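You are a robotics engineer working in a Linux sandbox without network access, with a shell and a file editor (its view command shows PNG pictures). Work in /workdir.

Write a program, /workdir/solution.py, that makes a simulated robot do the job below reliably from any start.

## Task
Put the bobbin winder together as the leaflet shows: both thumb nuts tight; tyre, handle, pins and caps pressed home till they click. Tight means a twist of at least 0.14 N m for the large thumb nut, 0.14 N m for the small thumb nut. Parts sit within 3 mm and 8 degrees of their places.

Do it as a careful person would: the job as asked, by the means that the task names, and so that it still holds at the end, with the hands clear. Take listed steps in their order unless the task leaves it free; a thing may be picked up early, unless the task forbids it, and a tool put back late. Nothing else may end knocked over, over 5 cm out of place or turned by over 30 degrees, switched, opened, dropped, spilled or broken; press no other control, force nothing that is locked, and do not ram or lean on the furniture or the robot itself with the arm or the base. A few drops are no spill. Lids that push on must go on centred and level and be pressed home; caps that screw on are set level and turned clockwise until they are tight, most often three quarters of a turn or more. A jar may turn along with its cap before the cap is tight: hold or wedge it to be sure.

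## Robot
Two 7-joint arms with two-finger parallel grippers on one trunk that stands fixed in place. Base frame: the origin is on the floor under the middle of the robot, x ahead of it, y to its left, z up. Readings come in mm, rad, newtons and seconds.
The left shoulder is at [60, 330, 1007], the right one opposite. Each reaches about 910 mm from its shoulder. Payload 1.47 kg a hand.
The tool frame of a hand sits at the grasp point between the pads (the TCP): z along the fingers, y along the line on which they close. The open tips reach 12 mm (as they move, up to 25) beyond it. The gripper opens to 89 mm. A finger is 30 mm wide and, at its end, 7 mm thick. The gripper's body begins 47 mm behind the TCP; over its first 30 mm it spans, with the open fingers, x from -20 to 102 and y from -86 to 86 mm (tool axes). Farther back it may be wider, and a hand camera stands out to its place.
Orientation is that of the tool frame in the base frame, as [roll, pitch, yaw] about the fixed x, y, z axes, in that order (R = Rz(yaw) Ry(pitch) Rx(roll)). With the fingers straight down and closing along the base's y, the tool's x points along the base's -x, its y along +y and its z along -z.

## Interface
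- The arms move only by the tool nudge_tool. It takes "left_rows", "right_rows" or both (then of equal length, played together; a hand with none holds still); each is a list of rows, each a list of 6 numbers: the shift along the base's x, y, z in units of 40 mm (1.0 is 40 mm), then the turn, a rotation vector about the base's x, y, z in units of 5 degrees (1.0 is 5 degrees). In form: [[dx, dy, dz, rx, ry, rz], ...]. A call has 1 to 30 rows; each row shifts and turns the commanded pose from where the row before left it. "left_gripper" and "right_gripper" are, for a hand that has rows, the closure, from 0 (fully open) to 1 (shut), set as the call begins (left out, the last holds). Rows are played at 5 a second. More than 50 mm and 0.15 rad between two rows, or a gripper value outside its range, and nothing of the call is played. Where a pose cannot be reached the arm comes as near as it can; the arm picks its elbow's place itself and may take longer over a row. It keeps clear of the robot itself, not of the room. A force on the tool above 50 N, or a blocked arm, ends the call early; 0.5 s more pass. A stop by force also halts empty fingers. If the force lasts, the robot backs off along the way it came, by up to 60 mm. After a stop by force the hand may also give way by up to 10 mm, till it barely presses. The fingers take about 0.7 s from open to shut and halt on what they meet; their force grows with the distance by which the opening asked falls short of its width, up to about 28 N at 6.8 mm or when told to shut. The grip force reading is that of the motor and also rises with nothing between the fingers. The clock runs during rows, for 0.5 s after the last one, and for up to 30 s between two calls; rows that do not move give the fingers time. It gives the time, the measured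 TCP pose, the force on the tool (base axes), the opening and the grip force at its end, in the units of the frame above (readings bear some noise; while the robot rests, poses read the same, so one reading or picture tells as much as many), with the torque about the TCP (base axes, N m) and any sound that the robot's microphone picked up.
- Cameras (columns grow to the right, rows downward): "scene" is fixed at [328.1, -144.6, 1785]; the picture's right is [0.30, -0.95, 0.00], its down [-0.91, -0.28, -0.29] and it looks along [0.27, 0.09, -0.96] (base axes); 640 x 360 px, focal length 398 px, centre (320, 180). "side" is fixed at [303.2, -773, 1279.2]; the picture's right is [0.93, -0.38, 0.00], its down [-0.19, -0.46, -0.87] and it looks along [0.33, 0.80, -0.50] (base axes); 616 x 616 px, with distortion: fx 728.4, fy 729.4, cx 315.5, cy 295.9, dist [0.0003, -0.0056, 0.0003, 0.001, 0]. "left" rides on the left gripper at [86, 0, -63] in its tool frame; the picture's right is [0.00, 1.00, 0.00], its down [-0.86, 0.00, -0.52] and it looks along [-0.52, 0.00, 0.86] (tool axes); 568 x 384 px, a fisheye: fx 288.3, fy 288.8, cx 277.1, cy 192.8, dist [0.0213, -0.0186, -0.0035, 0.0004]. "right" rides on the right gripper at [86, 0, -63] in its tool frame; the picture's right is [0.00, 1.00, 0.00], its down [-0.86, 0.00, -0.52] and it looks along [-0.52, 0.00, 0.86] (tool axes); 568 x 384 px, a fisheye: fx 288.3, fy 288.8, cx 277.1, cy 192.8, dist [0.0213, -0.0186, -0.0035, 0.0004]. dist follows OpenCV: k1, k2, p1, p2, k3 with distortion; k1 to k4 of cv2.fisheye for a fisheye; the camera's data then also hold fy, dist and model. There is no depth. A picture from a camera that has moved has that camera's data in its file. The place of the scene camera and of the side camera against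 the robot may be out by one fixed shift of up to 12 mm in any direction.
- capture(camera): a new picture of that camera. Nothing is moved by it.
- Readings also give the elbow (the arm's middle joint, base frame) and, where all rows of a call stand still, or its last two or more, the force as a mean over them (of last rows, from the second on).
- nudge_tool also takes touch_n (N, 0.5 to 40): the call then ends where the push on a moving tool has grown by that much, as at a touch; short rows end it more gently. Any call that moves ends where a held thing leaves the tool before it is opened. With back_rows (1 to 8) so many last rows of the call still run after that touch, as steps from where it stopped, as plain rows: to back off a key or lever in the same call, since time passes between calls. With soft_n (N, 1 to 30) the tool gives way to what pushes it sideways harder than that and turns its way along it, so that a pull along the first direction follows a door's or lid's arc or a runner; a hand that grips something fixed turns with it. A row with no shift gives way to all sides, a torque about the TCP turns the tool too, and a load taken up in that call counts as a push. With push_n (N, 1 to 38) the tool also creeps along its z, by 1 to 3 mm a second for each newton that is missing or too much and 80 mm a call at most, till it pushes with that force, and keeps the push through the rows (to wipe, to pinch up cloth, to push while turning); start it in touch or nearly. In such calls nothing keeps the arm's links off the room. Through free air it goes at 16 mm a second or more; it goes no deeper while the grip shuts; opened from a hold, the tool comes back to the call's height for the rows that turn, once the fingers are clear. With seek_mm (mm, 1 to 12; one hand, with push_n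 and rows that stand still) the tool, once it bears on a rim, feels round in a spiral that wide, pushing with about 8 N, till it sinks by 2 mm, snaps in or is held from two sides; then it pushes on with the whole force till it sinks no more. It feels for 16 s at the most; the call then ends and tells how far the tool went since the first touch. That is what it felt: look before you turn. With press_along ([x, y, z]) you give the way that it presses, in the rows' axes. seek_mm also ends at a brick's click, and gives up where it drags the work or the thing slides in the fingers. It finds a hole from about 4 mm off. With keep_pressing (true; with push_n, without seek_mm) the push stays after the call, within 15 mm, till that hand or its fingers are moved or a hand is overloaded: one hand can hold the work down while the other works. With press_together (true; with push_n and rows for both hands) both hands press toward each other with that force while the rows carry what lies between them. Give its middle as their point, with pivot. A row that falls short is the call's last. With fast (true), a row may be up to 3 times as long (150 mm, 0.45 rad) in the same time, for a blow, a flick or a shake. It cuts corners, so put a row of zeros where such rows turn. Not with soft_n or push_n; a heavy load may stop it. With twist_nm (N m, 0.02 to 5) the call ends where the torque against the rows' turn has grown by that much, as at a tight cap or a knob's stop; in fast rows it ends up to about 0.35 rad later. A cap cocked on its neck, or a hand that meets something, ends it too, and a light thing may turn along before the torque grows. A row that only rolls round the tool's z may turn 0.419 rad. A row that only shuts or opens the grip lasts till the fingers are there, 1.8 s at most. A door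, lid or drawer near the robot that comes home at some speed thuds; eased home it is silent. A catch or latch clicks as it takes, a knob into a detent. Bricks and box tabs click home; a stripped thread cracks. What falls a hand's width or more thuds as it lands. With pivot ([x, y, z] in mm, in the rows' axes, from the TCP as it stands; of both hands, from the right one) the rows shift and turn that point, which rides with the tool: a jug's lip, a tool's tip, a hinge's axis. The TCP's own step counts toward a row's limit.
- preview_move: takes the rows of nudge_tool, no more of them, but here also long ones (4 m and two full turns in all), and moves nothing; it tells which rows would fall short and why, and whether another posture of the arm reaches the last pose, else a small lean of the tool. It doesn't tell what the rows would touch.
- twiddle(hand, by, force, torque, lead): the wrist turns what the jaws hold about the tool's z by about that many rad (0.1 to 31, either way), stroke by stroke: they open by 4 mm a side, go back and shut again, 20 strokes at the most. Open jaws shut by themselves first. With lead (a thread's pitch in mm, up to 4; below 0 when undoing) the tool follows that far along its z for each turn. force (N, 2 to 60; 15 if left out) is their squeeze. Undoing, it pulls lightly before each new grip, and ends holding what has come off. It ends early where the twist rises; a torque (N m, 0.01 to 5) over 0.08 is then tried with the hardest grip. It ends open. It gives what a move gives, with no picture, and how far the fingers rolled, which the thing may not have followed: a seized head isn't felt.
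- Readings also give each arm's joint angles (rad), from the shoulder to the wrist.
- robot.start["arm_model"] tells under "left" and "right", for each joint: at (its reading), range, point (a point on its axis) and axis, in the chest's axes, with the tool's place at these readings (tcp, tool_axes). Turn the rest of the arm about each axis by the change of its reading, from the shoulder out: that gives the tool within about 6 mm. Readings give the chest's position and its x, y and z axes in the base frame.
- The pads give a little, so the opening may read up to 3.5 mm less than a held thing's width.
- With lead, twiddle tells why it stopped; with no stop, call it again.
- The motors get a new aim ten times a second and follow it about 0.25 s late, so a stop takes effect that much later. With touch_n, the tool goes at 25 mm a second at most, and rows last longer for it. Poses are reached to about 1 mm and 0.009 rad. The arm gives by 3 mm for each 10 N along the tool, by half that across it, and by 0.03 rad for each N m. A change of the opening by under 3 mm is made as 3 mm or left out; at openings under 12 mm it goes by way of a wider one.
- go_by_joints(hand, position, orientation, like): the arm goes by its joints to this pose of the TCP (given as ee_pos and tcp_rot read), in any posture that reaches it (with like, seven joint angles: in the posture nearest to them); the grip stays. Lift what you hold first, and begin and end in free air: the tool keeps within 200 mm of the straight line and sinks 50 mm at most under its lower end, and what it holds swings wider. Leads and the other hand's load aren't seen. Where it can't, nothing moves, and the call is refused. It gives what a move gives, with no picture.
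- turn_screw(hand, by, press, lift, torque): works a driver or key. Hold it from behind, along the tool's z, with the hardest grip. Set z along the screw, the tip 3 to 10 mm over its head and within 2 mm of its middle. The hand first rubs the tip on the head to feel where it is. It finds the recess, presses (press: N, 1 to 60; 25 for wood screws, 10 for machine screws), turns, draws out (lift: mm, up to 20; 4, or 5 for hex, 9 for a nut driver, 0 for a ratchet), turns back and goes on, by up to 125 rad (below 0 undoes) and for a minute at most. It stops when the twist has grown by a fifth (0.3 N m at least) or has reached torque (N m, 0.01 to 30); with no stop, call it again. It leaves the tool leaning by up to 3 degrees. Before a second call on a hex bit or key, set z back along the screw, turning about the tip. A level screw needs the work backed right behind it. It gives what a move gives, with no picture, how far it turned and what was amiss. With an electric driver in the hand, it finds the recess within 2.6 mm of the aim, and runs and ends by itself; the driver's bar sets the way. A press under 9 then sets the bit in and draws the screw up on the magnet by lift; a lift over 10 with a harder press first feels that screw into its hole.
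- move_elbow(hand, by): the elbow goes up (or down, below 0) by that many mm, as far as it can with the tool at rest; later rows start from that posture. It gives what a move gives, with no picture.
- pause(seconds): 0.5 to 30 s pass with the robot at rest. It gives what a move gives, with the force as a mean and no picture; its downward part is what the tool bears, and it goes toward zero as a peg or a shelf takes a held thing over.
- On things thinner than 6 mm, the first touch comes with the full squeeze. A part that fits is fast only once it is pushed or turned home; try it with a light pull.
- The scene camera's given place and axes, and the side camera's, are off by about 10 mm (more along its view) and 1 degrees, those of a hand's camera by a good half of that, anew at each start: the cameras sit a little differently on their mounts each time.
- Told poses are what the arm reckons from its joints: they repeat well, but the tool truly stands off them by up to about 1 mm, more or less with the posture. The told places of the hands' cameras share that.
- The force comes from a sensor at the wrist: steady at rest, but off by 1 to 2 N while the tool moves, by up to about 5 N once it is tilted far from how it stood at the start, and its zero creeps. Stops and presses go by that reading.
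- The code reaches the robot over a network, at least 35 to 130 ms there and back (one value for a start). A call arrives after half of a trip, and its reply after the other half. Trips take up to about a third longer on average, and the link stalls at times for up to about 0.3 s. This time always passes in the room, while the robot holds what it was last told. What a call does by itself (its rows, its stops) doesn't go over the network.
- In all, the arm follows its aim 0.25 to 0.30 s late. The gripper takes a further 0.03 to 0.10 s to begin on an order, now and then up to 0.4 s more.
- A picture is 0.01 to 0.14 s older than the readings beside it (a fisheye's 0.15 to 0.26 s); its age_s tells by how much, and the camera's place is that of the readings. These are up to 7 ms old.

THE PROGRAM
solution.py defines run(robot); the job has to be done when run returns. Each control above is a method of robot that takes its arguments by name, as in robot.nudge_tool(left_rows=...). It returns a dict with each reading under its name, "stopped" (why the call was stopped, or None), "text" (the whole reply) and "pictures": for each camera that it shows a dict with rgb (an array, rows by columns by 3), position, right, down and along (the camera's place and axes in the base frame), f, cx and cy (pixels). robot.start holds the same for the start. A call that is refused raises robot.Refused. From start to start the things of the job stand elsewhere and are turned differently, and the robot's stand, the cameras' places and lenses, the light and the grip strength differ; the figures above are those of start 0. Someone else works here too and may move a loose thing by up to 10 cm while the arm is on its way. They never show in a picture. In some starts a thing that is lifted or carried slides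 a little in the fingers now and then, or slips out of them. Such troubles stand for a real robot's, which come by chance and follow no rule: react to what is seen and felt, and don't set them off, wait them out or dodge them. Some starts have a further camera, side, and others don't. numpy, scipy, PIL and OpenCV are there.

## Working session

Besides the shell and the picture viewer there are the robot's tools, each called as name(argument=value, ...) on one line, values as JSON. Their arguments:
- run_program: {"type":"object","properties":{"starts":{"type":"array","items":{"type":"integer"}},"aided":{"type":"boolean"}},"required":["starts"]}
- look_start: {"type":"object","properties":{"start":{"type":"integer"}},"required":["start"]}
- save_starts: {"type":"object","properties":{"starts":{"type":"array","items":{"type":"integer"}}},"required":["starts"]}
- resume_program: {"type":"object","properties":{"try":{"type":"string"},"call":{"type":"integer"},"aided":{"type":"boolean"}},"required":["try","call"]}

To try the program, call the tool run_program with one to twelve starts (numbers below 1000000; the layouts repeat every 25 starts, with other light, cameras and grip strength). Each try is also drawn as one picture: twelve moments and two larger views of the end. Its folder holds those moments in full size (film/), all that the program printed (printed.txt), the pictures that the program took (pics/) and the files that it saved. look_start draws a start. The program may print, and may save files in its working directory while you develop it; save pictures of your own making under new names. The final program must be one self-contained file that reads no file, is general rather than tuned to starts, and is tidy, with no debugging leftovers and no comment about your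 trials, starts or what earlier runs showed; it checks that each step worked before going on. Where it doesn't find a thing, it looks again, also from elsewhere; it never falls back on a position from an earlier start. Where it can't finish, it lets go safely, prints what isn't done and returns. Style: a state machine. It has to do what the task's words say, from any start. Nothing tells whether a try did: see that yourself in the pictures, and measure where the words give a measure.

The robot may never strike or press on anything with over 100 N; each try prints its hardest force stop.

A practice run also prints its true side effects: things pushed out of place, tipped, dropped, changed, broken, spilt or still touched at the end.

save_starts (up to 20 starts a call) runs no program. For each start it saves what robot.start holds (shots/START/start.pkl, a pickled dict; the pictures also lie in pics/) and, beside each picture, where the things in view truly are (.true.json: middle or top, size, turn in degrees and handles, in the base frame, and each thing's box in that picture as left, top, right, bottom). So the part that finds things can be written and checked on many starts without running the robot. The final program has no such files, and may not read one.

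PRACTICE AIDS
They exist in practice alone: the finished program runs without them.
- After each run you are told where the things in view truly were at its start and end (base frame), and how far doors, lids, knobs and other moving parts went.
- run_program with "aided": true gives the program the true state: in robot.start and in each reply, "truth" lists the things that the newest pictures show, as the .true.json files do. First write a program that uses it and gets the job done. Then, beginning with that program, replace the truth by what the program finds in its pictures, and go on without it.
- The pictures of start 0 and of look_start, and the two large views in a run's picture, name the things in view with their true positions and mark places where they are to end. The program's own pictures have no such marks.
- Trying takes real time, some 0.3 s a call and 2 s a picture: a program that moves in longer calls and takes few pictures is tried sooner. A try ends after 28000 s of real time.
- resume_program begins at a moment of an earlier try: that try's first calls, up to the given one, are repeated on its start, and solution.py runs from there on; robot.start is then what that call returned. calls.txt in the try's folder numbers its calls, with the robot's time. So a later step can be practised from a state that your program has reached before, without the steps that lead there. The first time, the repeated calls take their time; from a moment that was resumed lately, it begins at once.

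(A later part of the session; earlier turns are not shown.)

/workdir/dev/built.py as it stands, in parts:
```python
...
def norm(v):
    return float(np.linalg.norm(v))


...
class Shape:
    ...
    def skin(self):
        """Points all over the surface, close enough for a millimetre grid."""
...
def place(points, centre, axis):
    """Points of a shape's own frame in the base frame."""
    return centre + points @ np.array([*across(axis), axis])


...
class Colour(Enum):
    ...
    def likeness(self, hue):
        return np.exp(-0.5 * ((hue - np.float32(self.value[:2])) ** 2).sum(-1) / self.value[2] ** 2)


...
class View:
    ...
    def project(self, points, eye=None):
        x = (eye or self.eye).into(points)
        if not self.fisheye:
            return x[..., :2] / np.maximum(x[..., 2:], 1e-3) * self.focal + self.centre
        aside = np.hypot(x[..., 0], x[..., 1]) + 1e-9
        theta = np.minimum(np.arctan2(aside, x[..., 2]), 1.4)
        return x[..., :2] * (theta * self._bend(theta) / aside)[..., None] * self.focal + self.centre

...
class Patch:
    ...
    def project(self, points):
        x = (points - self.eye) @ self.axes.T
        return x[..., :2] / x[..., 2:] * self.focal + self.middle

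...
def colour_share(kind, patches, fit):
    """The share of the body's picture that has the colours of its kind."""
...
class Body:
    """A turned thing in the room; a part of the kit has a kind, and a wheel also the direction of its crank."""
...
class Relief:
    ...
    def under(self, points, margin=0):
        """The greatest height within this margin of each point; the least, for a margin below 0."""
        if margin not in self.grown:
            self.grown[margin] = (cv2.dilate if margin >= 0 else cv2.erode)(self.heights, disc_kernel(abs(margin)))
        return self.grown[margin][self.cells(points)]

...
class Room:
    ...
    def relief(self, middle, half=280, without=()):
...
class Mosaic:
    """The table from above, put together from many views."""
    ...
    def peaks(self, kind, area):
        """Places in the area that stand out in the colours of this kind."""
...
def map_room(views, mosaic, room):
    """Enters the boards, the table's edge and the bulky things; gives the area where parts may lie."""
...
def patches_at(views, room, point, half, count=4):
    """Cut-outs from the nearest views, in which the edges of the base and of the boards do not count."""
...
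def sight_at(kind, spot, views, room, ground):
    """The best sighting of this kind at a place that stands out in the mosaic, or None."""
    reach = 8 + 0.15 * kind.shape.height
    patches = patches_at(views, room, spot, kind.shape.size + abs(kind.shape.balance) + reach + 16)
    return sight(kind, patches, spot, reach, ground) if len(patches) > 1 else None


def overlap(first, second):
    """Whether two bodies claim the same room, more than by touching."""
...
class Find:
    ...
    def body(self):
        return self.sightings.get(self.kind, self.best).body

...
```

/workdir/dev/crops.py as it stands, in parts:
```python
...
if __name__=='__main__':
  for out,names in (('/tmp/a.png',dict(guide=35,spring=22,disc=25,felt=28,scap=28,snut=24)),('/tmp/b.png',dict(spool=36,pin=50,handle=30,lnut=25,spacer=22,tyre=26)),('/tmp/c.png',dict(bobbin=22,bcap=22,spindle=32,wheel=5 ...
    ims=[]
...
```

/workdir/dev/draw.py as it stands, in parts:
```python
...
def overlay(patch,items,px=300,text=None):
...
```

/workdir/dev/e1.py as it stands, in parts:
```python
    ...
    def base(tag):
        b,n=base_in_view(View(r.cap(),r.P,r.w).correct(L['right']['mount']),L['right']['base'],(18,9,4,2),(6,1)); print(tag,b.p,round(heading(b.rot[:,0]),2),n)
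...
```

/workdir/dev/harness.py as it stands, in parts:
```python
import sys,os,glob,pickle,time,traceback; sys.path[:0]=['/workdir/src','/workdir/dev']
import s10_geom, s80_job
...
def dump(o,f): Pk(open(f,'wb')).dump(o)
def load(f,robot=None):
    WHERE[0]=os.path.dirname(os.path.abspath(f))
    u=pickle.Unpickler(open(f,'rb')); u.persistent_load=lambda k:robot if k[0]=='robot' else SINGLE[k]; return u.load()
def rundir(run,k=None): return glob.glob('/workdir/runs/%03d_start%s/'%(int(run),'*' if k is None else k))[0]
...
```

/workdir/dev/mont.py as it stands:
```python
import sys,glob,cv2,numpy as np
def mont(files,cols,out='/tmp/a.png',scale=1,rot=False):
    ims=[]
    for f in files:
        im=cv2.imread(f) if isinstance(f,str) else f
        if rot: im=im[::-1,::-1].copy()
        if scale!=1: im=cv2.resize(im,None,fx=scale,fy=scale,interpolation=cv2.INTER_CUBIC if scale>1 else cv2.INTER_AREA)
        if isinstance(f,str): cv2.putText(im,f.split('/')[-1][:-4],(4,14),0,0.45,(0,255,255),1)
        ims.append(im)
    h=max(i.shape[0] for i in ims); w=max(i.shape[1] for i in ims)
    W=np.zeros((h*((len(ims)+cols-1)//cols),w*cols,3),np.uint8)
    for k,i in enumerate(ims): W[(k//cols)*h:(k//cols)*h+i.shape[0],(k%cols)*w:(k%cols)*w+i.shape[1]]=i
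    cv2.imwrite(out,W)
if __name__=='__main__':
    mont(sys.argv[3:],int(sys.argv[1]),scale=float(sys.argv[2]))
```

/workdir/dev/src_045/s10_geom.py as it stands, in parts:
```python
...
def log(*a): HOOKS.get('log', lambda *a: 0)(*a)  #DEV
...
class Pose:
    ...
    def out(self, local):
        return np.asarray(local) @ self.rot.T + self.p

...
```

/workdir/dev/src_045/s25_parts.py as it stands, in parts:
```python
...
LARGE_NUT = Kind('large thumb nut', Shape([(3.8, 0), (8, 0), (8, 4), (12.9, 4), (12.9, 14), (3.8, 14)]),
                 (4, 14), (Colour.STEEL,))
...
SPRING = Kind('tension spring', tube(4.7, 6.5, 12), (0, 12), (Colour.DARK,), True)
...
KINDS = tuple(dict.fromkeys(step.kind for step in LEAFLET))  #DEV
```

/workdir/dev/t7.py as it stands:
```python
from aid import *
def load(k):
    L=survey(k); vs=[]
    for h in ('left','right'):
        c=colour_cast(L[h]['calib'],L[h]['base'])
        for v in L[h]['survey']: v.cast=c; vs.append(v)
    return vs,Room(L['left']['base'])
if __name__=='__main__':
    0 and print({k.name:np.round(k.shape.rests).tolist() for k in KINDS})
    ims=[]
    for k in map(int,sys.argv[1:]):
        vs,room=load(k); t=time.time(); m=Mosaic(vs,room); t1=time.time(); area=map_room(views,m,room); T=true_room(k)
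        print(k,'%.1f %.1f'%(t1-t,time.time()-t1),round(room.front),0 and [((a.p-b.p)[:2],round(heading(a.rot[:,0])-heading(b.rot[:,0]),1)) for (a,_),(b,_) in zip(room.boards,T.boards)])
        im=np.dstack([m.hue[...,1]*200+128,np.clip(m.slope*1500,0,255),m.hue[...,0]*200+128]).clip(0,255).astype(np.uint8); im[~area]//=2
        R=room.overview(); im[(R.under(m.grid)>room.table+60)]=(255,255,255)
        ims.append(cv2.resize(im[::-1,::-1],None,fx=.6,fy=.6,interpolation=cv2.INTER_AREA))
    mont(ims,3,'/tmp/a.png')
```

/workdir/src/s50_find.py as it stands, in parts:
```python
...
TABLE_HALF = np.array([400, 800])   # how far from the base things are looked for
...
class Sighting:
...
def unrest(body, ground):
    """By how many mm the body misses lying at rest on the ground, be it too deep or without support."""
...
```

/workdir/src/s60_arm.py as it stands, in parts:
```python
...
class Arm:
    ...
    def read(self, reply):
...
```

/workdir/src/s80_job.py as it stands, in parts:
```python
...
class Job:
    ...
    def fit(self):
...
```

```bash
cd /workdir && ls runs/054_start73/ck | grep survey; cat > dev/t39.py <<'EOF'
import sys; sys.path.insert(0,'/workdir/dev')
from harness import *
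d=rundir(54,73); ims=[]; P=np.array([534.,303,746])
for f in sorted(glob.glob(d+'ck/survey*.pkl'))[:4]:
    room,views=load(f)
    m=Mosaic(views,room); area=map_room(views,m,room)
    pk=m.peaks(SPRING,area); dd=np.linalg.norm((pk-P)[:,:2],axis=1); print(f[-8:],len(pk),'rank',dd.argmin(),dd.min(),'area',m.at(area.astype(np.uint8),P[None,None]),'odd',m.at(m.oddness,P[None,None]),'hue',m.at(m.hue,P[None,None]))
    ground = room.relief(room.base.p, TABLE_HALF, without=room.loose)
    s=sight_at(SPRING,P,views,room,ground); print(s and (s.body.centre,s.body.axis,s.match,s.colour,s.score))
    for p in patches_at(views,room,P,30): ims.append(overlay(p,[],240,''))
mont(ims,8,'/tmp/b.png')
lk=np.max([0.5*m.glare]+[c.likeness(m.hue) for c in SPRING.colours],0)
im=np.dstack([area*90,np.clip(m.oddness,0,1)*200,lk*255]).astype(np.uint8)[::-1,::-1]
im=cv2.resize(np.ascontiguousarray(im),None,fx=2.4,fy=2.4); b=cv2.imread('/tmp/b.png'); b=cv2.resize(b,(im.shape[1],int(b.shape[0]*im.shape[1]/b.shape[1])))
cv2.imwrite('/tmp/a.png',np.vstack([im,b]))
EOF
python dev/t39.py
```

```text
survey_0189.pkl
survey_0373.pkl
survey_0555.pkl
survey_1376.pkl
survey_1559.pkl
survey_1694.pkl
survey_1874.pkl
survey_2032.pkl
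survey_2193.pkl
0189.pkl 150 rank 14 1.6608493854863504 area [[1]] odd [[1.5]] hue [[[-0.12  0.19]]]
(array([534.28, 302.77, 745.45]), array([ 0., -0.,  1.]), 0.27085901493510683, 0.8475863753496661, 3.902862055687384)
0373.pkl 154 rank 15 1.5014322636495805 area [[1]] odd [[1.49]] hue [[[-0.1  0.2]]]
(array([534.65, 302.46, 745.52]), array([0., 0., 1.]), 0.2509869505970275, 0.840111640240112, 2.4216195759139287)
0555.pkl 149 rank 15 1.1423089596419949 area [[1]] odd [[1.5]] hue [[[-0.13  0.21]]]
(array([534.74, 301.96, 745.65]), array([-0., -0.,  1.]), 0.2599682352465137, 0.8428802047809939, 3.0910749540481333)
1376.pkl 142 rank 10 1.289877144044943 area [[1]] odd [[1.5]] hue [[[-0.11  0.17]]]
(array([534.45, 302.99, 745.1 ]), array([0., 0., 1.]), 0.24948654450397, 0.8449285676168964, 2.2386025697484024)
```

View /tmp/a.png

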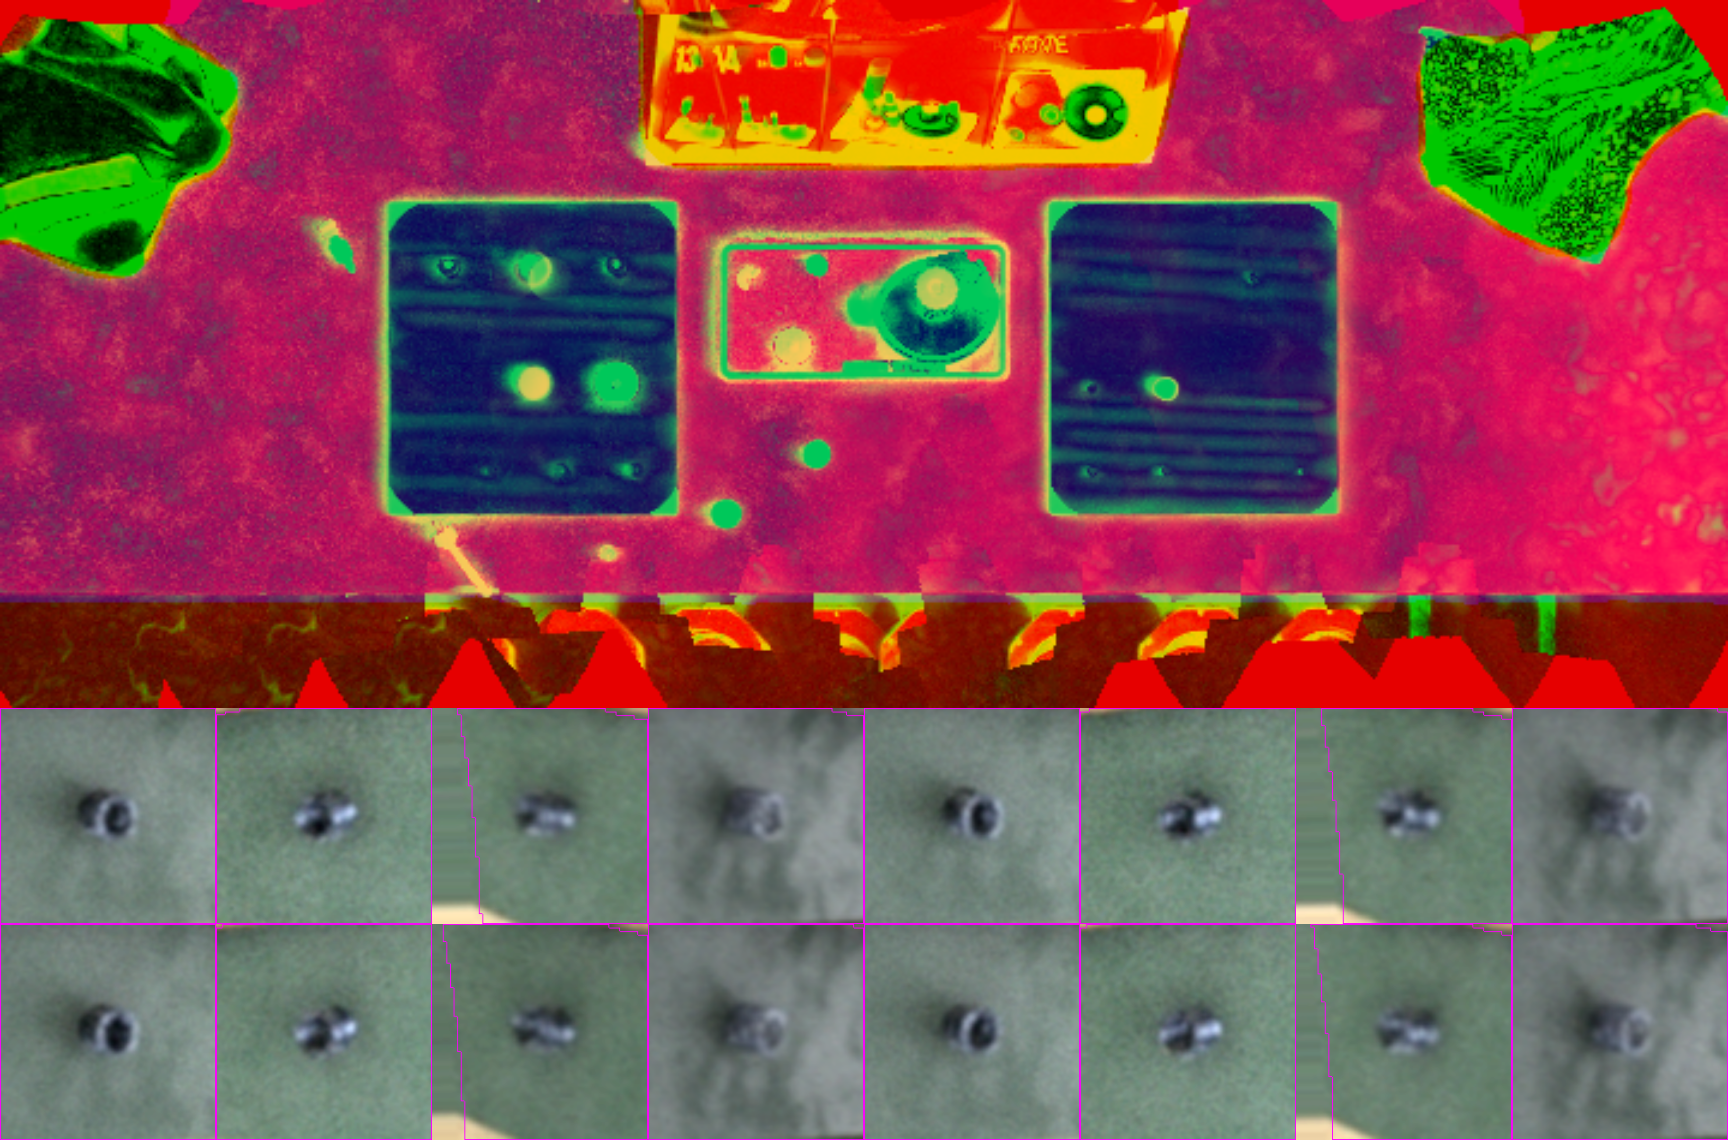

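```bash
cd /workdir && cat src/s30_view.py; cat dev/t10.py; ls runs/054_start73; ls -d runs/*/ck/survey_* | wc -l
```

```text
from s25_parts import *
# ----------------------------------------------------------------------------
# Pictures
# ----------------------------------------------------------------------------

OPEN = 88.8
GLARE = 205


def tip_reach(width):
    """How far the finger tips reach beyond the TCP at this opening (the fingers swing on 55 mm links)."""
    return float(np.sqrt(55.0 ** 2 - (35.465 - (OPEN - width) / 2) ** 2) - 30.0)


def box_corners(x, y, z):
    return np.array(list(itertools.product(x, y, z)), float)


def sample(image, uv):
    """The image at these pixel places (an array of at least two dimensions, then 2)."""
    uv = uv.astype(np.float32)
    flat = uv.reshape(-1, uv.shape[-2], 2)
    values = cv2.remap(image, flat[..., 0], flat[..., 1], cv2.INTER_LINEAR)
    return values.reshape(uv.shape[:-1] + image.shape[2:])


def hue_of(rgb):
    tone = np.log(np.asarray(rgb, np.float32) + 8)
    return tone[..., ::2] - tone[..., 1:2]


class View:
    """A picture with its camera's model; for a hand's camera also with the tool's pose and opening."""

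    def __init__(self, picture, tool, width, cast):
        self.rgb = np.ascontiguousarray(picture['rgb'])
        left, _, right = np.linalg.svd(np.array([picture['right'], picture['down'], picture['along']], float).T)
        self.told = self.eye = Pose(np.array(picture['position'], float), left @ right)
        self.focal = np.array([picture['f'], picture.get('fy', picture['f'])])
        self.centre = np.array([picture['cx'], picture['cy']])
        self.fisheye = picture.get('model') == 'fisheye'
        self.dist = np.array(picture['dist'][:4]) if self.fisheye else np.zeros(4)
        self.tool, self.width, self.cast = tool, width, cast
        self.mask = None

    def correct(self, mount):
        """Applies the camera's true seat: a shift and a rotation vector in its own axes."""
        self.eye = self.told @ Pose(mount[:3], turn(mount[3:]))
        self.mask = None
        return self

    def _bend(self, theta):
        t = theta * theta
        return 1 + t * (self.dist[0] + t * (self.dist[1] + t * (self.dist[2] + t * self.dist[3])))

    def project(self, points, eye=None):
        x = (eye or self.eye).into(points)
        if not self.fisheye:
            return x[..., :2] / np.maximum(x[..., 2:], 1e-3) * self.focal + self.centre
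        aside = np.hypot(x[..., 0], x[..., 1]) + 1e-9
        theta = np.minimum(np.arctan2(aside, x[..., 2]), 1.4)
        return x[..., :2] * (theta * self._bend(theta) / aside)[..., None] * self.focal + self.centre

    def usable(self):
        """Where the picture shows the room: inside the lens's circle and beside the fingers."""
        if self.mask is None:
            self.mask = np.zeros(self.rgb.shape[:2], np.uint8)
            self.mask[2:-2, 2:-2] = 255
            if self.fisheye:
                rows, cols = np.indices(self.mask.shape)
                self.mask[np.hypot(cols - self.centre[0], rows - self.centre[1]) > 1.02 * self.focal[0]] = 0
            if self.tool is not None:
                for block in self._finger_blocks():
                    points = np.concatenate([(block + other) / 2 for other in block])
                    hull = cv2.convexHull(np.round(self.project(self.tool.out(points))).astype(np.int32))
                    cv2.fillConvexPoly(self.mask, hull, 0)
        return self.mask

    def _finger_blocks(self):
        tip, inner = tip_reach(self.width), self.width / 2
        for side in (1, -1):
            yield box_corners((-17, 17), side * (inner + np.array([-0.5, 8.5])), (tip - 42, tip + 0.5))
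            yield box_corners((-14, 14), side * (inner + np.array([0, 14])), (tip - 42, tip - 5))
            yield box_corners((-19, 19), side * (inner + np.array([-1, 22])), (tip - 65, tip - 37))
            yield box_corners((-19, 19), side * (inner + np.array([-3, 45])), (tip - 75, tip - 48))

    def shows(self, points):
        uv = self.project(points)
        return sample(self.usable(), uv[None])[0] == 255


class Patch:
    """An undistorted cut-out of a view round a place, with the strength of its edges."""

    def __init__(self, view, centre, half):
        self.view, self.eye = view, view.eye.p
        distance = norm(centre - self.eye)
        self.scale = float(np.clip(0.85 * distance / view.focal[0], 0.3, 1.0))
        self.focal = distance / self.scale
        along = unit(centre - self.eye)
        right = unit(cross(view.eye.rot[:, 1], along))
        self.axes = np.array([right, cross(along, right), along])
        self.middle = int(half / self.scale)
        grid = (np.arange(2 * self.middle + 1) - self.middle) / self.focal
        rays = along + grid[None, :, None] * right + grid[:, None, None] * self.axes[1]
        uv = view.project(self.eye + rays).astype(np.float32)
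        self.rgb = cv2.remap(view.rgb, uv[..., 0], uv[..., 1], cv2.INTER_CUBIC, borderMode=cv2.BORDER_REPLICATE)
        self.valid = cv2.erode(sample(view.usable(), uv), np.ones((3, 3), np.uint8))
        soft = cv2.GaussianBlur(self.rgb.astype(np.float32), (0, 0), 0.9)
        tone = np.log(soft + 25)
        tone += 0.6 * (tone - tone.mean(2, keepdims=True))
        gx, gy = (cv2.Sobel(tone, cv2.CV_32F, *order, scale=0.125) for order in ((1, 0), (0, 1)))
        self.tensor = np.dstack([(gx * gx).mean(2), (gx * gy).mean(2), (gy * gy).mean(2)])

    def project(self, points):
        x = (points - self.eye) @ self.axes.T
        return x[..., :2] / x[..., 2:] * self.focal + self.middle

    def ignore(self, polygons):
        for corners in polygons:
            for a, b in zip(corners, np.roll(corners, -1, 0)):
                line = np.linspace(a, b, 12)
                line = line[unit(line - self.eye) @ self.axes[2] > 0.5]
                cv2.polylines(self.valid, [np.round(self.project(line)).astype(np.int32)], False, 0, 2)

    def hide(self, points):
        cv2.fillConvexPoly(self.valid, cv2.convexHull(np.round(self.project(points)).astype(np.int32)), 0)

    def trace(self, points, tangents):
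        """Pixel places and normals of edge points, and how a shift of each moves it along its normal (mm/mm)."""
        x = (points - self.eye) @ self.axes.T
        flat = x[:, :2] / x[:, 2:]
        t = tangents @ self.axes.T
        along = unit(t[:, :2] - flat * t[:, 2:])
        normals = np.c_[-along[:, 1], along[:, 0]]
        gain = np.c_[normals, -(normals * flat).sum(1)] @ self.axes * (self.focal * self.scale / x[:, 2:])
        return flat * self.focal + self.middle, normals, gain

    @staticmethod
    def strength(tensor, nx, ny):
        """Contrast across an edge with this normal, less that along it."""
        normal = tensor[..., 0] * nx * nx + 2 * tensor[..., 1] * nx * ny + tensor[..., 2] * ny * ny
        tangent = tensor[..., 0] + tensor[..., 2] - normal
        return np.maximum(np.sqrt(np.maximum(normal, 0)) - 0.8 * np.sqrt(np.maximum(tangent, 0)), 0)

    @staticmethod
    def belief(strength):
        """From 0 for grain to 1 for a clear edge."""
        return strength ** 2 / (strength ** 2 + 0.035 ** 2)

    @cached_property
    def votes(self):
        """For eight directions of its normal: what an outline gains by passing near each pixel."""
        kernel = np.ones((2 * int(1.2 / self.scale) + 1,) * 2, np.uint8)
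        layers = [self.belief(self.strength(self.tensor, cosd(a), sind(a))) for a in 22.5 * np.arange(8)]
        layers = [0.5 * layer + 0.5 * cv2.blur(cv2.dilate(layer, kernel), (3, 3)) for layer in layers]
        return ((np.array(layers) - 0.3) * (self.valid > 0)).astype(np.float32)

    def nearest_edges(self, uv, normals, reach):
        """Offset (mm along the normal) of the best edge within reach of each point, and the belief in it."""
        steps = np.arange(-int(reach / self.scale) - 2, int(reach / self.scale) + 2.1, 0.7)
        steps -= steps.mean()
        line = sample(self.tensor, uv[:, None] + normals[:, None] * steps[:, None])
        value = self.strength(line, normals[:, :1], normals[:, 1:])
        before, here, after = value[:, :-2], value[:, 1:-1], value[:, 2:]
        offset = (steps[1:-1] + 0.35 * (before - after) / np.minimum(before - 2 * here + after, -1e-9)) * self.scale
        belief = np.where((here >= before) & (here > after), self.belief(here), 0)
        best = (belief * here ** 0.3 * np.exp(-np.minimum((offset / reach) ** 2 * 1.5, 30))).argmax(1)
        rows = np.arange(len(uv))
        return np.clip(offset[rows, best], -2 * reach, 2 * reach), belief[rows, best]


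# ----------------------------------------------------------------------------
# Fitting a shape to the edges in some patches
# ----------------------------------------------------------------------------


@dataclass
class Fit:
    centre: np.ndarray
    axis: np.ndarray
    match: float = 0.0      # share of the expected outline that the pictures show
    evidence: float = 0.0   # length of outline found, less a charge for what is missing


def edge_terms(shape, patches, centre, axis, reach):
    """For every usable outline point: offset to the edge, belief, weight, and gains for a shift and a turn."""
    columns = []
    for patch in patches:
        points, tangents, weights = shape.edges(centre, axis, patch.eye)
        uv, normals, gain = patch.trace(points, tangents)
        offset, belief = patch.nearest_edges(uv, normals, reach)
        weights = weights * (sample(patch.valid, uv[None])[0] == 255)
        slack = np.full(len(uv), max(0.75 * patch.scale, 0.35))
        columns.append((offset, belief, weights, slack, np.c_[gain, cross(points - centre, gain)]))
    return [np.concatenate(column) for column in zip(*columns)]


def judge(shape, patches, centre, axis):
    offset, belief, weights, slack, _ = edge_terms(shape, patches, centre, axis, 1.0)
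    found = weights @ (belief * np.exp(-0.5 * (offset / slack) ** 2))
    return Fit(centre, axis, found / (weights.sum() + 10), (found - 0.3 * weights.sum()) / len(patches))


def refine(shape, patches, start, reaches=(2.5, 1.8, 1.2, 1.0, 0.8), spread=(4.0, 4.0, 4.0), lean=15.0, frame=None):
    """Draws the shape onto the nearest edges. spread (mm, in the frame's axes) and lean tell how sure the start is."""
    centre, axis = start.centre, start.axis
    frame = np.eye(3) if frame is None else frame
    for reach in reaches:
        offset, belief, weights, slack, gain = edge_terms(shape, patches, centre, axis, reach)
        sides = np.array(across(axis))
        rows = np.c_[gain[:, :3], gain[:, 3:] @ sides.T]
        prior = np.zeros((5, 5))
        prior[:3, :3] = frame @ np.diag(np.array(spread) ** -2.0) @ frame.T
        prior[3:, 3:] = np.eye(2) / np.radians(lean) ** 2
        back = np.r_[start.centre - centre, sides @ cross(axis, start.axis)]
        step = np.zeros(5)
        for _ in range(3):
            trust = 0.3 * weights * belief / slack ** 2 / (1 + ((offset - rows @ step) / (0.45 * reach)) ** 2) ** 2
            step = np.linalg.solve(rows.T * trust @ rows + prior, rows.T @ (trust * offset) + prior @ back)
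        centre, axis = centre + step[:3], unit(axis + cross(step[3:] @ sides, axis))
    return judge(shape, patches, centre, axis)


def scan(shape, patches, centres, axis):
    """A rough score for the shape at each of these centres, which lie close together."""
    middle, scores = centres.mean(0), 0
    for patch in patches:
        points, tangents, weights = shape.edges(middle, axis, patch.eye)
        uv, normals, _ = patch.trace(points, tangents)
        layer = np.round(np.arctan2(normals[:, 1], normals[:, 0]) * 8 / np.pi).astype(int) % 8
        strides = np.array([1, patch.votes.shape[2]])
        cells = layer * patch.votes[0].size + np.round(uv).astype(int) @ strides
        shifts = np.round(patch.project(centres) - patch.project(middle)).astype(int) @ strides
        scores = scores + patch.votes.take(shifts[:, None] + cells, mode='clip') @ weights.astype(np.float32)
    return scores


def colour_share(kind, patches, fit):
    """The share of the body's picture that has the colours of its kind."""
    points = place(kind.shape.skin[::max(len(kind.shape.skin) // 400, 1)], fit.centre, fit.axis)
    shares = [np.zeros(1)]
    for patch in patches:
        uv = patch.project(points)[None]
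        rgb = sample(patch.rgb, uv)[sample(patch.valid, uv) == 255]
        likeness = [colour.likeness(hue_of(rgb) - patch.view.cast) for colour in kind.colours]
        shares.append(np.max([0.5 * (rgb.min(1) > GLARE)] + likeness, 0))
    return float(np.concatenate(shares).mean())
from t7 import *
ims=[]
for k in range(12):
    vs,room=load(k); m=Mosaic(vs,room); area=map_room(views,m,room); T=true_room(k); out=[]
    for kind in KINDS:
        pk=m.peaks(kind,area,200)
        for b in T.loose:
            if b.kind is kind:
                c=b.centre+b.shape.balance*b.axis; d=np.abs(pk[:,:2]-c[:2]).max(1); reach=8+0.15*kind.shape.height
                ok=np.nonzero(d<reach)[0]
                if not len(ok) or ok[0]>12: out.append('%s rank %s near %.0f (r%d) of %d'%(kind.name,ok[:1],d.min(),d.argmin(),len(pk)))
    print(k,out)
calls.txt
ck
film
film.png
fits.png
out.txt
pics
printed.txt
solution.py
v
173
```

```bash
cd /workdir && python - <<'EOF'
import glob,re,collections
S=collections.defaultdict(list)
for f in sorted(glob.glob('runs/0[3-5]*/out.txt')):
    L=open(f).read().split('\n')
    for i,l in enumerate(L):
        m=re.match(r'   seen (.*?) \[.*? m (\S+) c (\S+) (.*)',l)
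        if m and L[i+1].startswith('PLAN'):
            k=m[1]; sc=re.search(k.replace(' ','_')+r':(\d+)',m[4])
            if sc: S[k].append((int(sc[1]),f[5:-8].replace('_start',':')))
for k,v in S.items():
    v.sort(); print(k,len(v),'median',v[len(v)//2][0],v[:6])
EOF
```

```text
bobbin cap 38 median 42 [(22, '046:18'), (24, '052:42'), (30, '038:57'), (31, '038:50'), (34, '046:22'), (35, '052:44')]
spool cap 40 median 56 [(31, '038:50'), (33, '054:63'), (39, '052:38'), (44, '054:69'), (46, '054:67'), (48, '038:52')]
spacer 90 median 31 [(15, '038:60'), (16, '052:38'), (16, '052:48'), (17, '038:57'), (17, '052:38'), (19, '038:54')]
bobbin spindle 50 median 33 [(13, '038:57'), (16, '046:18'), (17, '052:46'), (20, '046:20'), (21, '046:18'), (23, '046:22')]
rubber tyre 48 median 69 [(44, '038:50'), (45, '052:37'), (45, '052:42'), (47, '052:38'), (48, '052:44'), (52, '054:62')]
drive wheel 55 median 105 [(44, '046:18'), (66, '052:39'), (68, '038:61'), (72, '046:22'), (73, '052:42'), (74, '038:56')]
large thumb nut 47 median 19 [(8, '052:44'), (9, '038:57'), (9, '046:18'), (9, '046:22'), (11, '038:54'), (11, '052:47')]
crank handle 81 median 40 [(23, '038:54'), (23, '052:44'), (24, '046:18'), (26, '046:18'), (26, '052:37'), (27, '054:62')]
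tension disc 80 median 30 [(12, '038:52'), (17, '038:52'), (17, '054:64'), (18, '038:50'), (19, '052:38'), (19, '054:64')]
tension spring 45 median 15 [(8, '038:61'), (8, '052:38'), (11, '038:54'), (11, '054:63'), (12, '038:50'), (12, '038:52')]
small thumb nut 44 median 24 [(16, '052:38'), (18, '038:50'), (19, '038:52'), (19, '052:39'), (19, '052:43'), (19, '054:65')]
spool pin 65 median 47 [(10, '046:22'), (16, '052:45'), (20, '054:70'), (22, '052:44'), (25, '038:51'), (26, '054:65')]
thread guide 72 median 37 [(14, '038:52'), (21, '052:39'), (25, '038:50'), (25, '052:38'), (26, '052:37'), (26, '052:45')]
felt pad 38 median 31 [(20, '038:61'), (21, '052:39'), (23, '038:52'), (25, '046:22'), (25, '052:38'), (27, '038:56')]
brass bobbin 41 median 51 [(24, '038:57'), (28, '052:38'), (28, '052:47'), (29, '038:61'), (29, '046:18'), (31, '038:55')]
cotton spool 37 median 83 [(47, '038:52'), (50, '038:50'), (50, '052:38'), (52, '054:69'), (59, '052:39'), (67, '054:62')]
```

```bash
cd /workdir && cat > dev/t40.py <<'EOF'
import sys; sys.path.insert(0,'/workdir/dev')
from harness import *
import s50_find
def feats(shape, patches, fit):
    points = place(shape.skin[::max(len(shape.skin) // 400, 1)], fit.centre, fit.axis); R=[]
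    for patch in patches:
        outside = np.ones(patch.valid.shape, np.uint8)
        cv2.fillConvexPoly(outside, cv2.convexHull(np.round(patch.project(points)).astype(np.int32)), 0)
        away = cv2.distanceTransform(outside, cv2.DIST_L2, 3) * patch.scale
        tone = np.log(patch.rgb + np.float32(25))
        inner, ring = tone[(away == 0) & (patch.valid > 0)], tone[(away > 2) & (away < 7) & (patch.valid > 0)]
        if len(inner)>10 and len(ring)>10:
            g=np.median(ring,0); r=[]
            for z in (inner,ring):
                d=z-g; d=d+1.0*(d-d.mean(1,keepdims=True)); d=np.sqrt((d*d).mean(1))
                r+= [np.mean(d**2/(d**2+t**2)) for t in (0.15,0.25)]+[np.mean(d>t) for t in (0.15,0.25)]
            R.append(r)
    return np.mean(R,0) if R else np.zeros(8)
def sighting(kind, patches, fit, ground, trust):
    flip = -1 if kind.reversible and fit.axis[2] < 0 else 1
    body = Body(kind.shape, fit.centre, flip * fit.axis, kind)
    colour = colour_share(kind, patches, fit)
    doubt = np.clip(0.22 * (unrest(body, ground) - 1.0), 0, 0.55)
    if ground.under(body.centre, -7) > ground.floor + BASE_THICK - 1: trust *= 0.65
    f=trust*min(colour / 0.35, 1) * (1 - doubt)
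    s=Sighting(body, fit.match, colour, f * (fit.evidence + 6)); s.f=f; s.ev=fit.evidence; s.fe=feats(kind.shape,patches,fit); ALL.append(s); return s
ALL=[]; s50_find.sighting=sighting
if __name__=='__main__':
  os.makedirs('/tmp/sv',exist_ok=True); cv2.setNumThreads(1)
  for d in [d for r in sys.argv[1:] for d in sorted(glob.glob('/workdir/runs/%03d_*/'%int(r)))]:
    fs=sorted(glob.glob(d+'ck/survey*.pkl'))
    if not fs: continue
    room,views=load(fs[0]); m=Mosaic(views,room); area=map_room(views,m,room)
    ground = room.relief(room.base.p, TABLE_HALF, without=room.loose); out=[]
    for kind in KINDS:
        for spot in m.peaks(kind,area)[:40 if kind in (SPRING,LARGE_NUT) else 14]:
            ALL.clear(); sight_at(kind,spot,views,room,ground); out.append(list(ALL))
    room.bulky=np.zeros((0,3)); dump((room,out),'/tmp/sv/%s.pkl'%d.split('/')[-2]); print(d,flush=True)
EOF
grep -n "^[A-Z_]* = Kind" src/s25_parts.py | cut -c1-60 | head -20; export OMP_NUM_THREADS=1; (timeout 560 python dev/t40.py 54 > /tmp/o1 2>&1 &) ; timeout 560 python dev/t40.py 52 > /tmp/o2 2>&1; tail -n 3 /tmp/o1 /tmp/o2
```

```text
51:SPACER = Kind('spacer', tube(4.3, 9.9, 10), (0.7, 9.3), (
52:SPINDLE = Kind('bobbin spindle', Shape([(4.4, 0), (13, 0)
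55:TYRE = Kind('rubber tyre', mirrored([(10.1, 0), (13.8, 0)
56:WHEEL = Kind('drive wheel', Shape([(4.2, 0), (10, 0), (10
58:LARGE_NUT = Kind('large thumb nut', Shape([(3.8, 0), (8, 
60:HANDLE = Kind('crank handle', Shape([(2.8, 0), (8, 0), (8
62:DISC = Kind('tension disc', mirrored([(3.6, 0), (6, 0), (
63:SPRING = Kind('tension spring', tube(4.7, 6.5, 12), (0, 1
64:SMALL_NUT = Kind('small thumb nut', Shape([(3.1, 0), (7, 
66:SPOOL_PIN = Kind('spool pin', Shape([(0, 0), (1.8, 0), (2
68:GUIDE = Kind('thread guide', Shape([(0, 0), (1.5, 0), (2.
71:FELT = Kind('felt pad', tube(3.9, 16.8, 4), (0, 4), (Colo
72:BOBBIN = Kind('brass bobbin', mirrored([(2.9, 0), (10, 0)
73:SPOOL = Kind('cotton spool', mirrored([(3.4, 0), (14.1, 0
75:BOBBIN_CAP = Kind('bobbin cap', Shape([(2.6, 0), (8, 0), 
77:SPOOL_CAP = Kind('spool cap', Shape([(2.6, 0), (13.1, 0),
==> /tmp/o1 <==
/workdir/runs/054_start70/
/workdir/runs/054_start71/
/workdir/runs/054_start72/

==> /tmp/o2 <==
/workdir/runs/052_start46/
/workdir/runs/052_start47/
/workdir/runs/052_start48/
```

```bash
cd /workdir && sed -i "s|    if not fs: continue|    if not fs or os.path.exists('/tmp/sv/%s.pkl'%d.split('/')[-2]): continue|" dev/t40.py; export OMP_NUM_THREADS=1; (timeout 570 python dev/t40.py 54 46 > /tmp/o1 2>&1 &) ; timeout 570 python dev/t40.py 38 > /tmp/o2 2>&1; tail -n 2 /tmp/o1 /tmp/o2; cat > dev/t41.py <<'EOF'
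import sys; sys.path.insert(0,'/workdir/dev')
from harness import *
def truth(name):
    L=open('/workdir/runs/%s/out.txt'%name).read().split('\n'); T={}
    for i,l in enumerate(L):
        m=re.match(r'   seen (.*?) \[(.*?)\]',l)
        if m and L[i+1].startswith('PLAN'): T.setdefault(m[1],[]).append(np.array(m[2].split(),float))
    if name=='054_start73': T['tension spring']=[np.array([534,303,746.])]
    return T
D={os.path.basename(f)[:-4]:load(f) for f in sorted(glob.glob('/tmp/sv/*.pkl'))}
if __name__=='__main__':
  for kind in (SPRING,LARGE_NUT):
    print(kind.name)
    for name,(room,out) in D.items():
        T=truth(name); 
        if kind.name not in T: continue
        best=[max(o,key=lambda s:s.score) for o in out if o]; strong=[s for s in best if s.score>20]
        S=[s for s in best if s.body.kind is kind]; P=T[kind.name][0]
        tr=[s for s in S if norm(s.body.centre-P)<7]; fa=sorted([s for s in S if norm(s.body.centre-P)>20 and not any(overlap(s.body,b.body) for b in strong if b is not s)],key=lambda s:-s.score)[:2]
        f=lambda s:'%4.0f (%.2f %.2f|%.2f %.2f)'%(s.score,s.fe[2],s.fe[6],s.fe[3],s.fe[7])
        print(name[1:3],name[-2:],[f(s) for s in sorted(tr,key=lambda s:-s.score)[:1]],' false',*[f(s) for s in fa])
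EOF
```

```text
==> /tmp/o1 <==
/workdir/runs/046_start22/
/workdir/runs/054_start73/

==> /tmp/o2 <==
/workdir/runs/038_start60/
/workdir/runs/038_start61/
```

```bash
cd /workdir && python dev/t41.py
```

```text
tension spring
38 50 ['  17 (0.83 0.13|0.60 0.05)']  false    6 (0.97 0.38|0.94 0.24)    6 (0.48 0.42|0.37 0.31)
38 51 ['  22 (0.97 0.09|0.90 0.02)']  false    6 (0.95 0.28|0.92 0.16)    4 (0.91 0.81|0.86 0.64)
38 52 ['   9 (0.82 0.00|0.49 0.00)']  false    7 (0.94 0.53|0.88 0.41)    7 (0.94 0.60|0.90 0.52)
38 53 ['  19 (0.98 0.31|0.92 0.10)']  false    5 (0.97 0.18|0.93 0.09)    4 (0.49 0.21|0.44 0.06)
38 54 ['  11 (0.77 0.11|0.58 0.06)']  false    8 (0.89 0.31|0.80 0.23)    6 (0.55 0.44|0.38 0.26)
38 55 ['  18 (0.86 0.12|0.67 0.03)']  false    7 (0.95 0.26|0.92 0.14)    5 (0.93 0.57|0.82 0.47)
38 56 ['  13 (0.85 0.11|0.63 0.06)']  false    7 (0.38 0.39|0.33 0.35)    5 (0.95 0.72|0.89 0.64)
38 57 ['  18 (0.95 0.13|0.88 0.08)']  false    6 (0.60 0.49|0.39 0.35)    6 (0.45 0.42|0.35 0.33)
38 58 ['  25 (0.95 0.10|0.89 0.03)']  false    7 (0.96 0.23|0.92 0.14)    6 (0.17 0.47|0.08 0.42)
38 59 ['  13 (0.84 0.01|0.63 0.00)']  false    8 (0.53 0.33|0.32 0.14)    7 (0.94 0.34|0.91 0.22)
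38 60 ['  13 (0.78 0.12|0.57 0.07)']  false    6 (0.52 0.39|0.32 0.23)    5 (0.46 0.35|0.28 0.22)
38 61 ['   9 (0.85 0.10|0.64 0.04)']  false    6 (0.54 0.17|0.49 0.10)    6 (0.96 0.72|0.89 0.64)
46 12 ['  20 (0.90 0.17|0.78 0.12)']  false    9 (0.45 0.38|0.31 0.31)    8 (0.65 0.50|0.44 0.34)
46 18 ['  14 (0.81 0.06|0.57 0.02)']  false    8 (0.84 0.46|0.64 0.30)    5 (0.97 0.42|0.94 0.35)
46 20 ['  15 (0.86 0.16|0.68 0.11)']  false    7 (0.95 0.39|0.90 0.24)    6 (0.96 0.82|0.90 0.72)
46 21 ['  17 (0.83 0.14|0.66 0.04)']  false    8 (0.96 0.29|0.94 0.14)    6 (0.95 0.50|0.92 0.35)
46 22 ['  13 (0.88 0.11|0.70 0.05)']  false    6 (0.93 0.34|0.89 0.19)    4 (0.57 0.44|0.37 0.29)
52 37 ['  17 (0.92 0.18|0.81 0.14)']  false    6 (0.97 0.36|0.95 0.17)    5 (0.52 0.54|0.29 0.34)
52 38 ['   9 (0.89 0.16|0.73 0.11)']  false    5 (0.95 0.42|0.91 0.22)    4 (0.95 0.63|0.88 0.51)
52 39 ['   8 (0.79 0.11|0.63 0.07)']  false   12 (0.38 0.52|0.21 0.34)    6 (0.94 0.32|0.91 0.13)
52 40 ['  17 (0.96 0.77|0.88 0.46)']  false    7 (0.94 0.41|0.90 0.30)    5 (0.96 0.60|0.92 0.57)
52 41 ['  11 (0.83 0.18|0.61 0.08)']  false   13 (0.65 0.51|0.54 0.47)   10 (0.27 0.31|0.16 0.27)
52 42 ['  12 (0.83 0.08|0.63 0.04)']  false   10 (1.00 0.64|0.96 0.42)    8 (0.95 0.62|0.93 0.36)
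52 43 ['  10 (0.80 0.04|0.53 0.00)']  false    6 (0.94 0.59|0.92 0.51)    6 (0.96 0.30|0.92 0.16)
52 44 ['  12 (0.85 0.04|0.61 0.02)']  false   12 (0.37 0.45|0.21 0.39)    7 (0.47 0.49|0.28 0.39)
52 45 ['  16 (0.86 0.15|0.71 0.11)']  false    6 (0.97 0.46|0.93 0.27)    5 (0.95 0.84|0.92 0.79)
52 47 ['  12 (0.88 0.14|0.74 0.06)']  false    7 (0.96 0.34|0.93 0.17)    6 (0.62 0.61|0.48 0.45)
52 48 ['  12 (0.78 0.14|0.57 0.10)']  false    6 (0.95 0.37|0.91 0.24)    5 (0.96 0.52|0.91 0.46)
54 62 ['  12 (0.86 0.09|0.68 0.05)']  false    4 (0.96 0.27|0.93 0.16)    4 (0.83 0.84|0.31 0.48)
54 63 ['  17 (0.86 0.12|0.69 0.06)']  false   11 (0.89 0.22|0.81 0.14)    6 (0.97 0.26|0.95 0.14)
54 64 ['  18 (0.83 0.12|0.64 0.08)']  false    5 (0.96 0.31|0.93 0.17)    4 (0.95 0.53|0.94 0.46)
54 65 ['  12 (0.94 0.64|0.84 0.35)']  false    6 (0.94 0.32|0.90 0.18)    4 (0.60 0.63|0.30 0.43)
54 66 ['   7 (0.73 0.11|0.44 0.04)']  false    6 (0.46 0.23|0.41 0.15)    6 (0.94 0.72|0.89 0.57)
54 67 ['  14 (0.84 0.14|0.61 0.11)']  false    9 (0.49 0.44|0.28 0.31)    6 (0.57 0.49|0.46 0.36)
54 68 ['  13 (0.84 0.06|0.65 0.00)']  false    7 (0.95 0.32|0.90 0.19)    5 (0.97 0.47|0.95 0.36)
54 69 ['   9 (0.81 0.05|0.56 0.02)']  false    9 (0.32 0.35|0.24 0.32)    7 (0.49 0.45|0.36 0.27)
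54 70 ['  16 (0.90 0.15|0.72 0.08)']  false    7 (0.96 0.23|0.93 0.15)    5 (0.75 0.65|0.50 0.56)
54 71 ['  18 (0.84 0.10|0.63 0.05)']  false    5 (0.97 0.32|0.95 0.13)    5 (0.45 0.35|0.34 0.20)
54 72 []  false   10 (0.86 0.08|0.67 0.03)    9 (0.63 0.59|0.55 0.44)
54 73 ['   4 (0.74 0.11|0.44 0.03)']  false    9 (0.41 0.46|0.11 0.30)    7 (0.93 0.62|0.88 0.58)
large thumb nut
38 50 ['   1 (0.91 0.30|0.82 0.17)']  false    7 (0.43 0.55|0.32 0.48)    1 (0.67 0.55|0.51 0.43)
38 51 ['  23 (0.91 0.61|0.83 0.33)']  false    3 (0.49 0.47|0.45 0.45)    2 (0.63 0.51|0.53 0.37)
38 52 ['  22 (0.96 0.18|0.89 0.10)']  false    4 (0.92 0.43|0.80 0.30)    4 (0.69 0.50|0.61 0.36)
38 53 ['  39 (0.95 0.25|0.90 0.08)']  false   -1 (0.28 0.19|0.20 0.06)   -1 (0.89 0.92|0.64 0.75)
38 54 ['  18 (0.98 0.32|0.91 0.16)']  false    2 (0.72 0.53|0.56 0.41)    1 (0.71 0.47|0.40 0.22)
38 55 ['  27 (0.96 0.33|0.90 0.17)']  false    3 (0.60 0.48|0.49 0.32)    0 (0.63 0.34|0.39 0.10)
38 56 ['  34 (0.91 0.23|0.82 0.17)']  false   -0 (0.59 0.37|0.38 0.19)   -0 (0.69 0.32|0.57 0.13)
38 57 ['  21 (0.95 0.28|0.83 0.24)']  false    2 (0.70 0.50|0.47 0.35)    1 (0.81 0.44|0.62 0.33)
38 58 ['  23 (0.97 0.56|0.86 0.27)']  false    2 (0.68 0.61|0.48 0.39)    2 (0.72 0.26|0.46 0.14)
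38 59 ['  24 (0.92 0.27|0.84 0.13)']  false    3 (0.60 0.37|0.39 0.20)    2 (0.87 0.54|0.84 0.52)
38 60 ['  30 (0.92 0.50|0.83 0.36)']  false    3 (0.83 0.72|0.64 0.34)    1 (0.56 0.37|0.34 0.20)
38 61 ['  31 (0.91 0.56|0.84 0.25)']  false    2 (0.69 0.50|0.51 0.38)    1 (0.63 0.45|0.42 0.18)
46 12 ['  27 (0.92 0.16|0.83 0.08)']  false    2 (0.70 0.60|0.62 0.50)    1 (0.75 0.49|0.60 0.32)
46 18 ['  29 (0.86 0.21|0.78 0.14)']  false    2 (0.62 0.43|0.38 0.18)    1 (0.75 0.48|0.55 0.32)
46 20 ['  28 (0.98 0.36|0.90 0.27)']  false    6 (0.87 0.31|0.68 0.13)    2 (0.66 0.44|0.48 0.23)
46 21 ['  33 (0.95 0.28|0.90 0.21)']  false    7 (0.97 0.71|0.96 0.69)    1 (0.97 0.79|0.95 0.70)
46 22 ['  26 (0.93 0.70|0.78 0.56)']  false    3 (0.68 0.46|0.47 0.26)    1 (0.70 0.50|0.51 0.41)
52 37 ['  27 (0.92 0.16|0.83 0.10)']  false    0 (0.71 0.39|0.53 0.33)   -0 (0.68 0.52|0.47 0.29)
52 38 ['  24 (0.90 0.27|0.80 0.18)']  false    2 (0.71 0.47|0.42 0.12)   -0 (0.64 0.14|0.45 0.09)
52 39 ['  35 (0.93 0.25|0.85 0.09)']  false    1 (0.64 0.45|0.33 0.12)    0 (0.65 0.50|0.44 0.26)
52 40 ['  40 (0.93 0.16|0.87 0.10)']  false    3 (0.86 0.80|0.68 0.57)    2 (0.72 0.51|0.53 0.36)
52 41 ['  28 (0.91 0.45|0.85 0.24)']  false    1 (0.67 0.32|0.57 0.24)    1 (0.41 0.60|0.22 0.52)
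52 42 ['  38 (0.92 0.18|0.86 0.13)']  false   14 (0.89 0.31|0.82 0.22)   10 (0.91 0.40|0.84 0.27)
52 43 ['  28 (0.89 0.18|0.83 0.11)']  false    1 (0.36 0.30|0.21 0.17)    0 (0.64 0.20|0.55 0.08)
52 44 ['  29 (0.91 0.29|0.82 0.18)']  false    3 (0.83 0.60|0.76 0.31)    2 (0.60 0.41|0.39 0.19)
52 45 ['  29 (0.98 0.29|0.91 0.24)']  false    6 (0.73 0.53|0.51 0.40)    3 (0.62 0.50|0.51 0.40)
52 47 ['  19 (0.93 0.68|0.75 0.56)']  false    2 (0.78 0.53|0.48 0.24)    1 (0.98 0.67|0.96 0.47)
52 48 ['  30 (0.87 0.43|0.75 0.31)']  false    2 (0.67 0.38|0.52 0.23)    1 (0.77 0.51|0.62 0.38)
54 62 ['  24 (0.92 0.20|0.80 0.13)']  false    2 (0.68 0.46|0.59 0.32)    0 (0.69 0.40|0.52 0.20)
54 63 ['  38 (0.92 0.24|0.87 0.12)']  false    4 (0.67 0.32|0.59 0.15)    3 (0.62 0.43|0.53 0.30)
54 64 ['  21 (0.91 0.25|0.83 0.10)']  false    0 (0.65 0.43|0.47 0.21)    0 (0.92 0.50|0.89 0.36)
54 65 ['  34 (0.94 0.21|0.88 0.12)']  false    1 (0.36 0.33|0.21 0.16)    0 (0.71 0.47|0.54 0.38)
54 66 ['  25 (0.91 0.44|0.86 0.23)']  false    3 (0.67 0.36|0.57 0.27)   -0 (0.43 0.52|0.28 0.31)
54 67 ['  24 (0.80 0.24|0.57 0.19)']  false    6 (0.93 0.38|0.86 0.25)    5 (0.94 0.38|0.86 0.25)
54 68 ['  31 (0.88 0.19|0.82 0.11)']  false    3 (0.62 0.51|0.55 0.36)    1 (0.70 0.38|0.52 0.20)
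54 69 ['  38 (0.88 0.21|0.81 0.11)']  false    1 (0.71 0.45|0.54 0.30)    1 (0.68 0.43|0.49 0.24)
54 70 ['  32 (0.98 0.43|0.92 0.24)']  false    3 (0.68 0.43|0.62 0.23)    2 (0.63 0.48|0.55 0.31)
54 71 ['  34 (0.94 0.23|0.88 0.09)']  false    3 (0.81 0.52|0.68 0.32)    0 (0.67 0.49|0.52 0.37)
54 72 ['  11 (0.93 0.67|0.68 0.52)']  false    3 (0.79 0.65|0.60 0.38)    0 (0.44 0.36|0.28 0.18)
54 73 ['  33 (0.92 0.39|0.87 0.23)']  false    1 (0.72 0.47|0.52 0.21)    1 (0.65 0.33|0.46 0.21)
```

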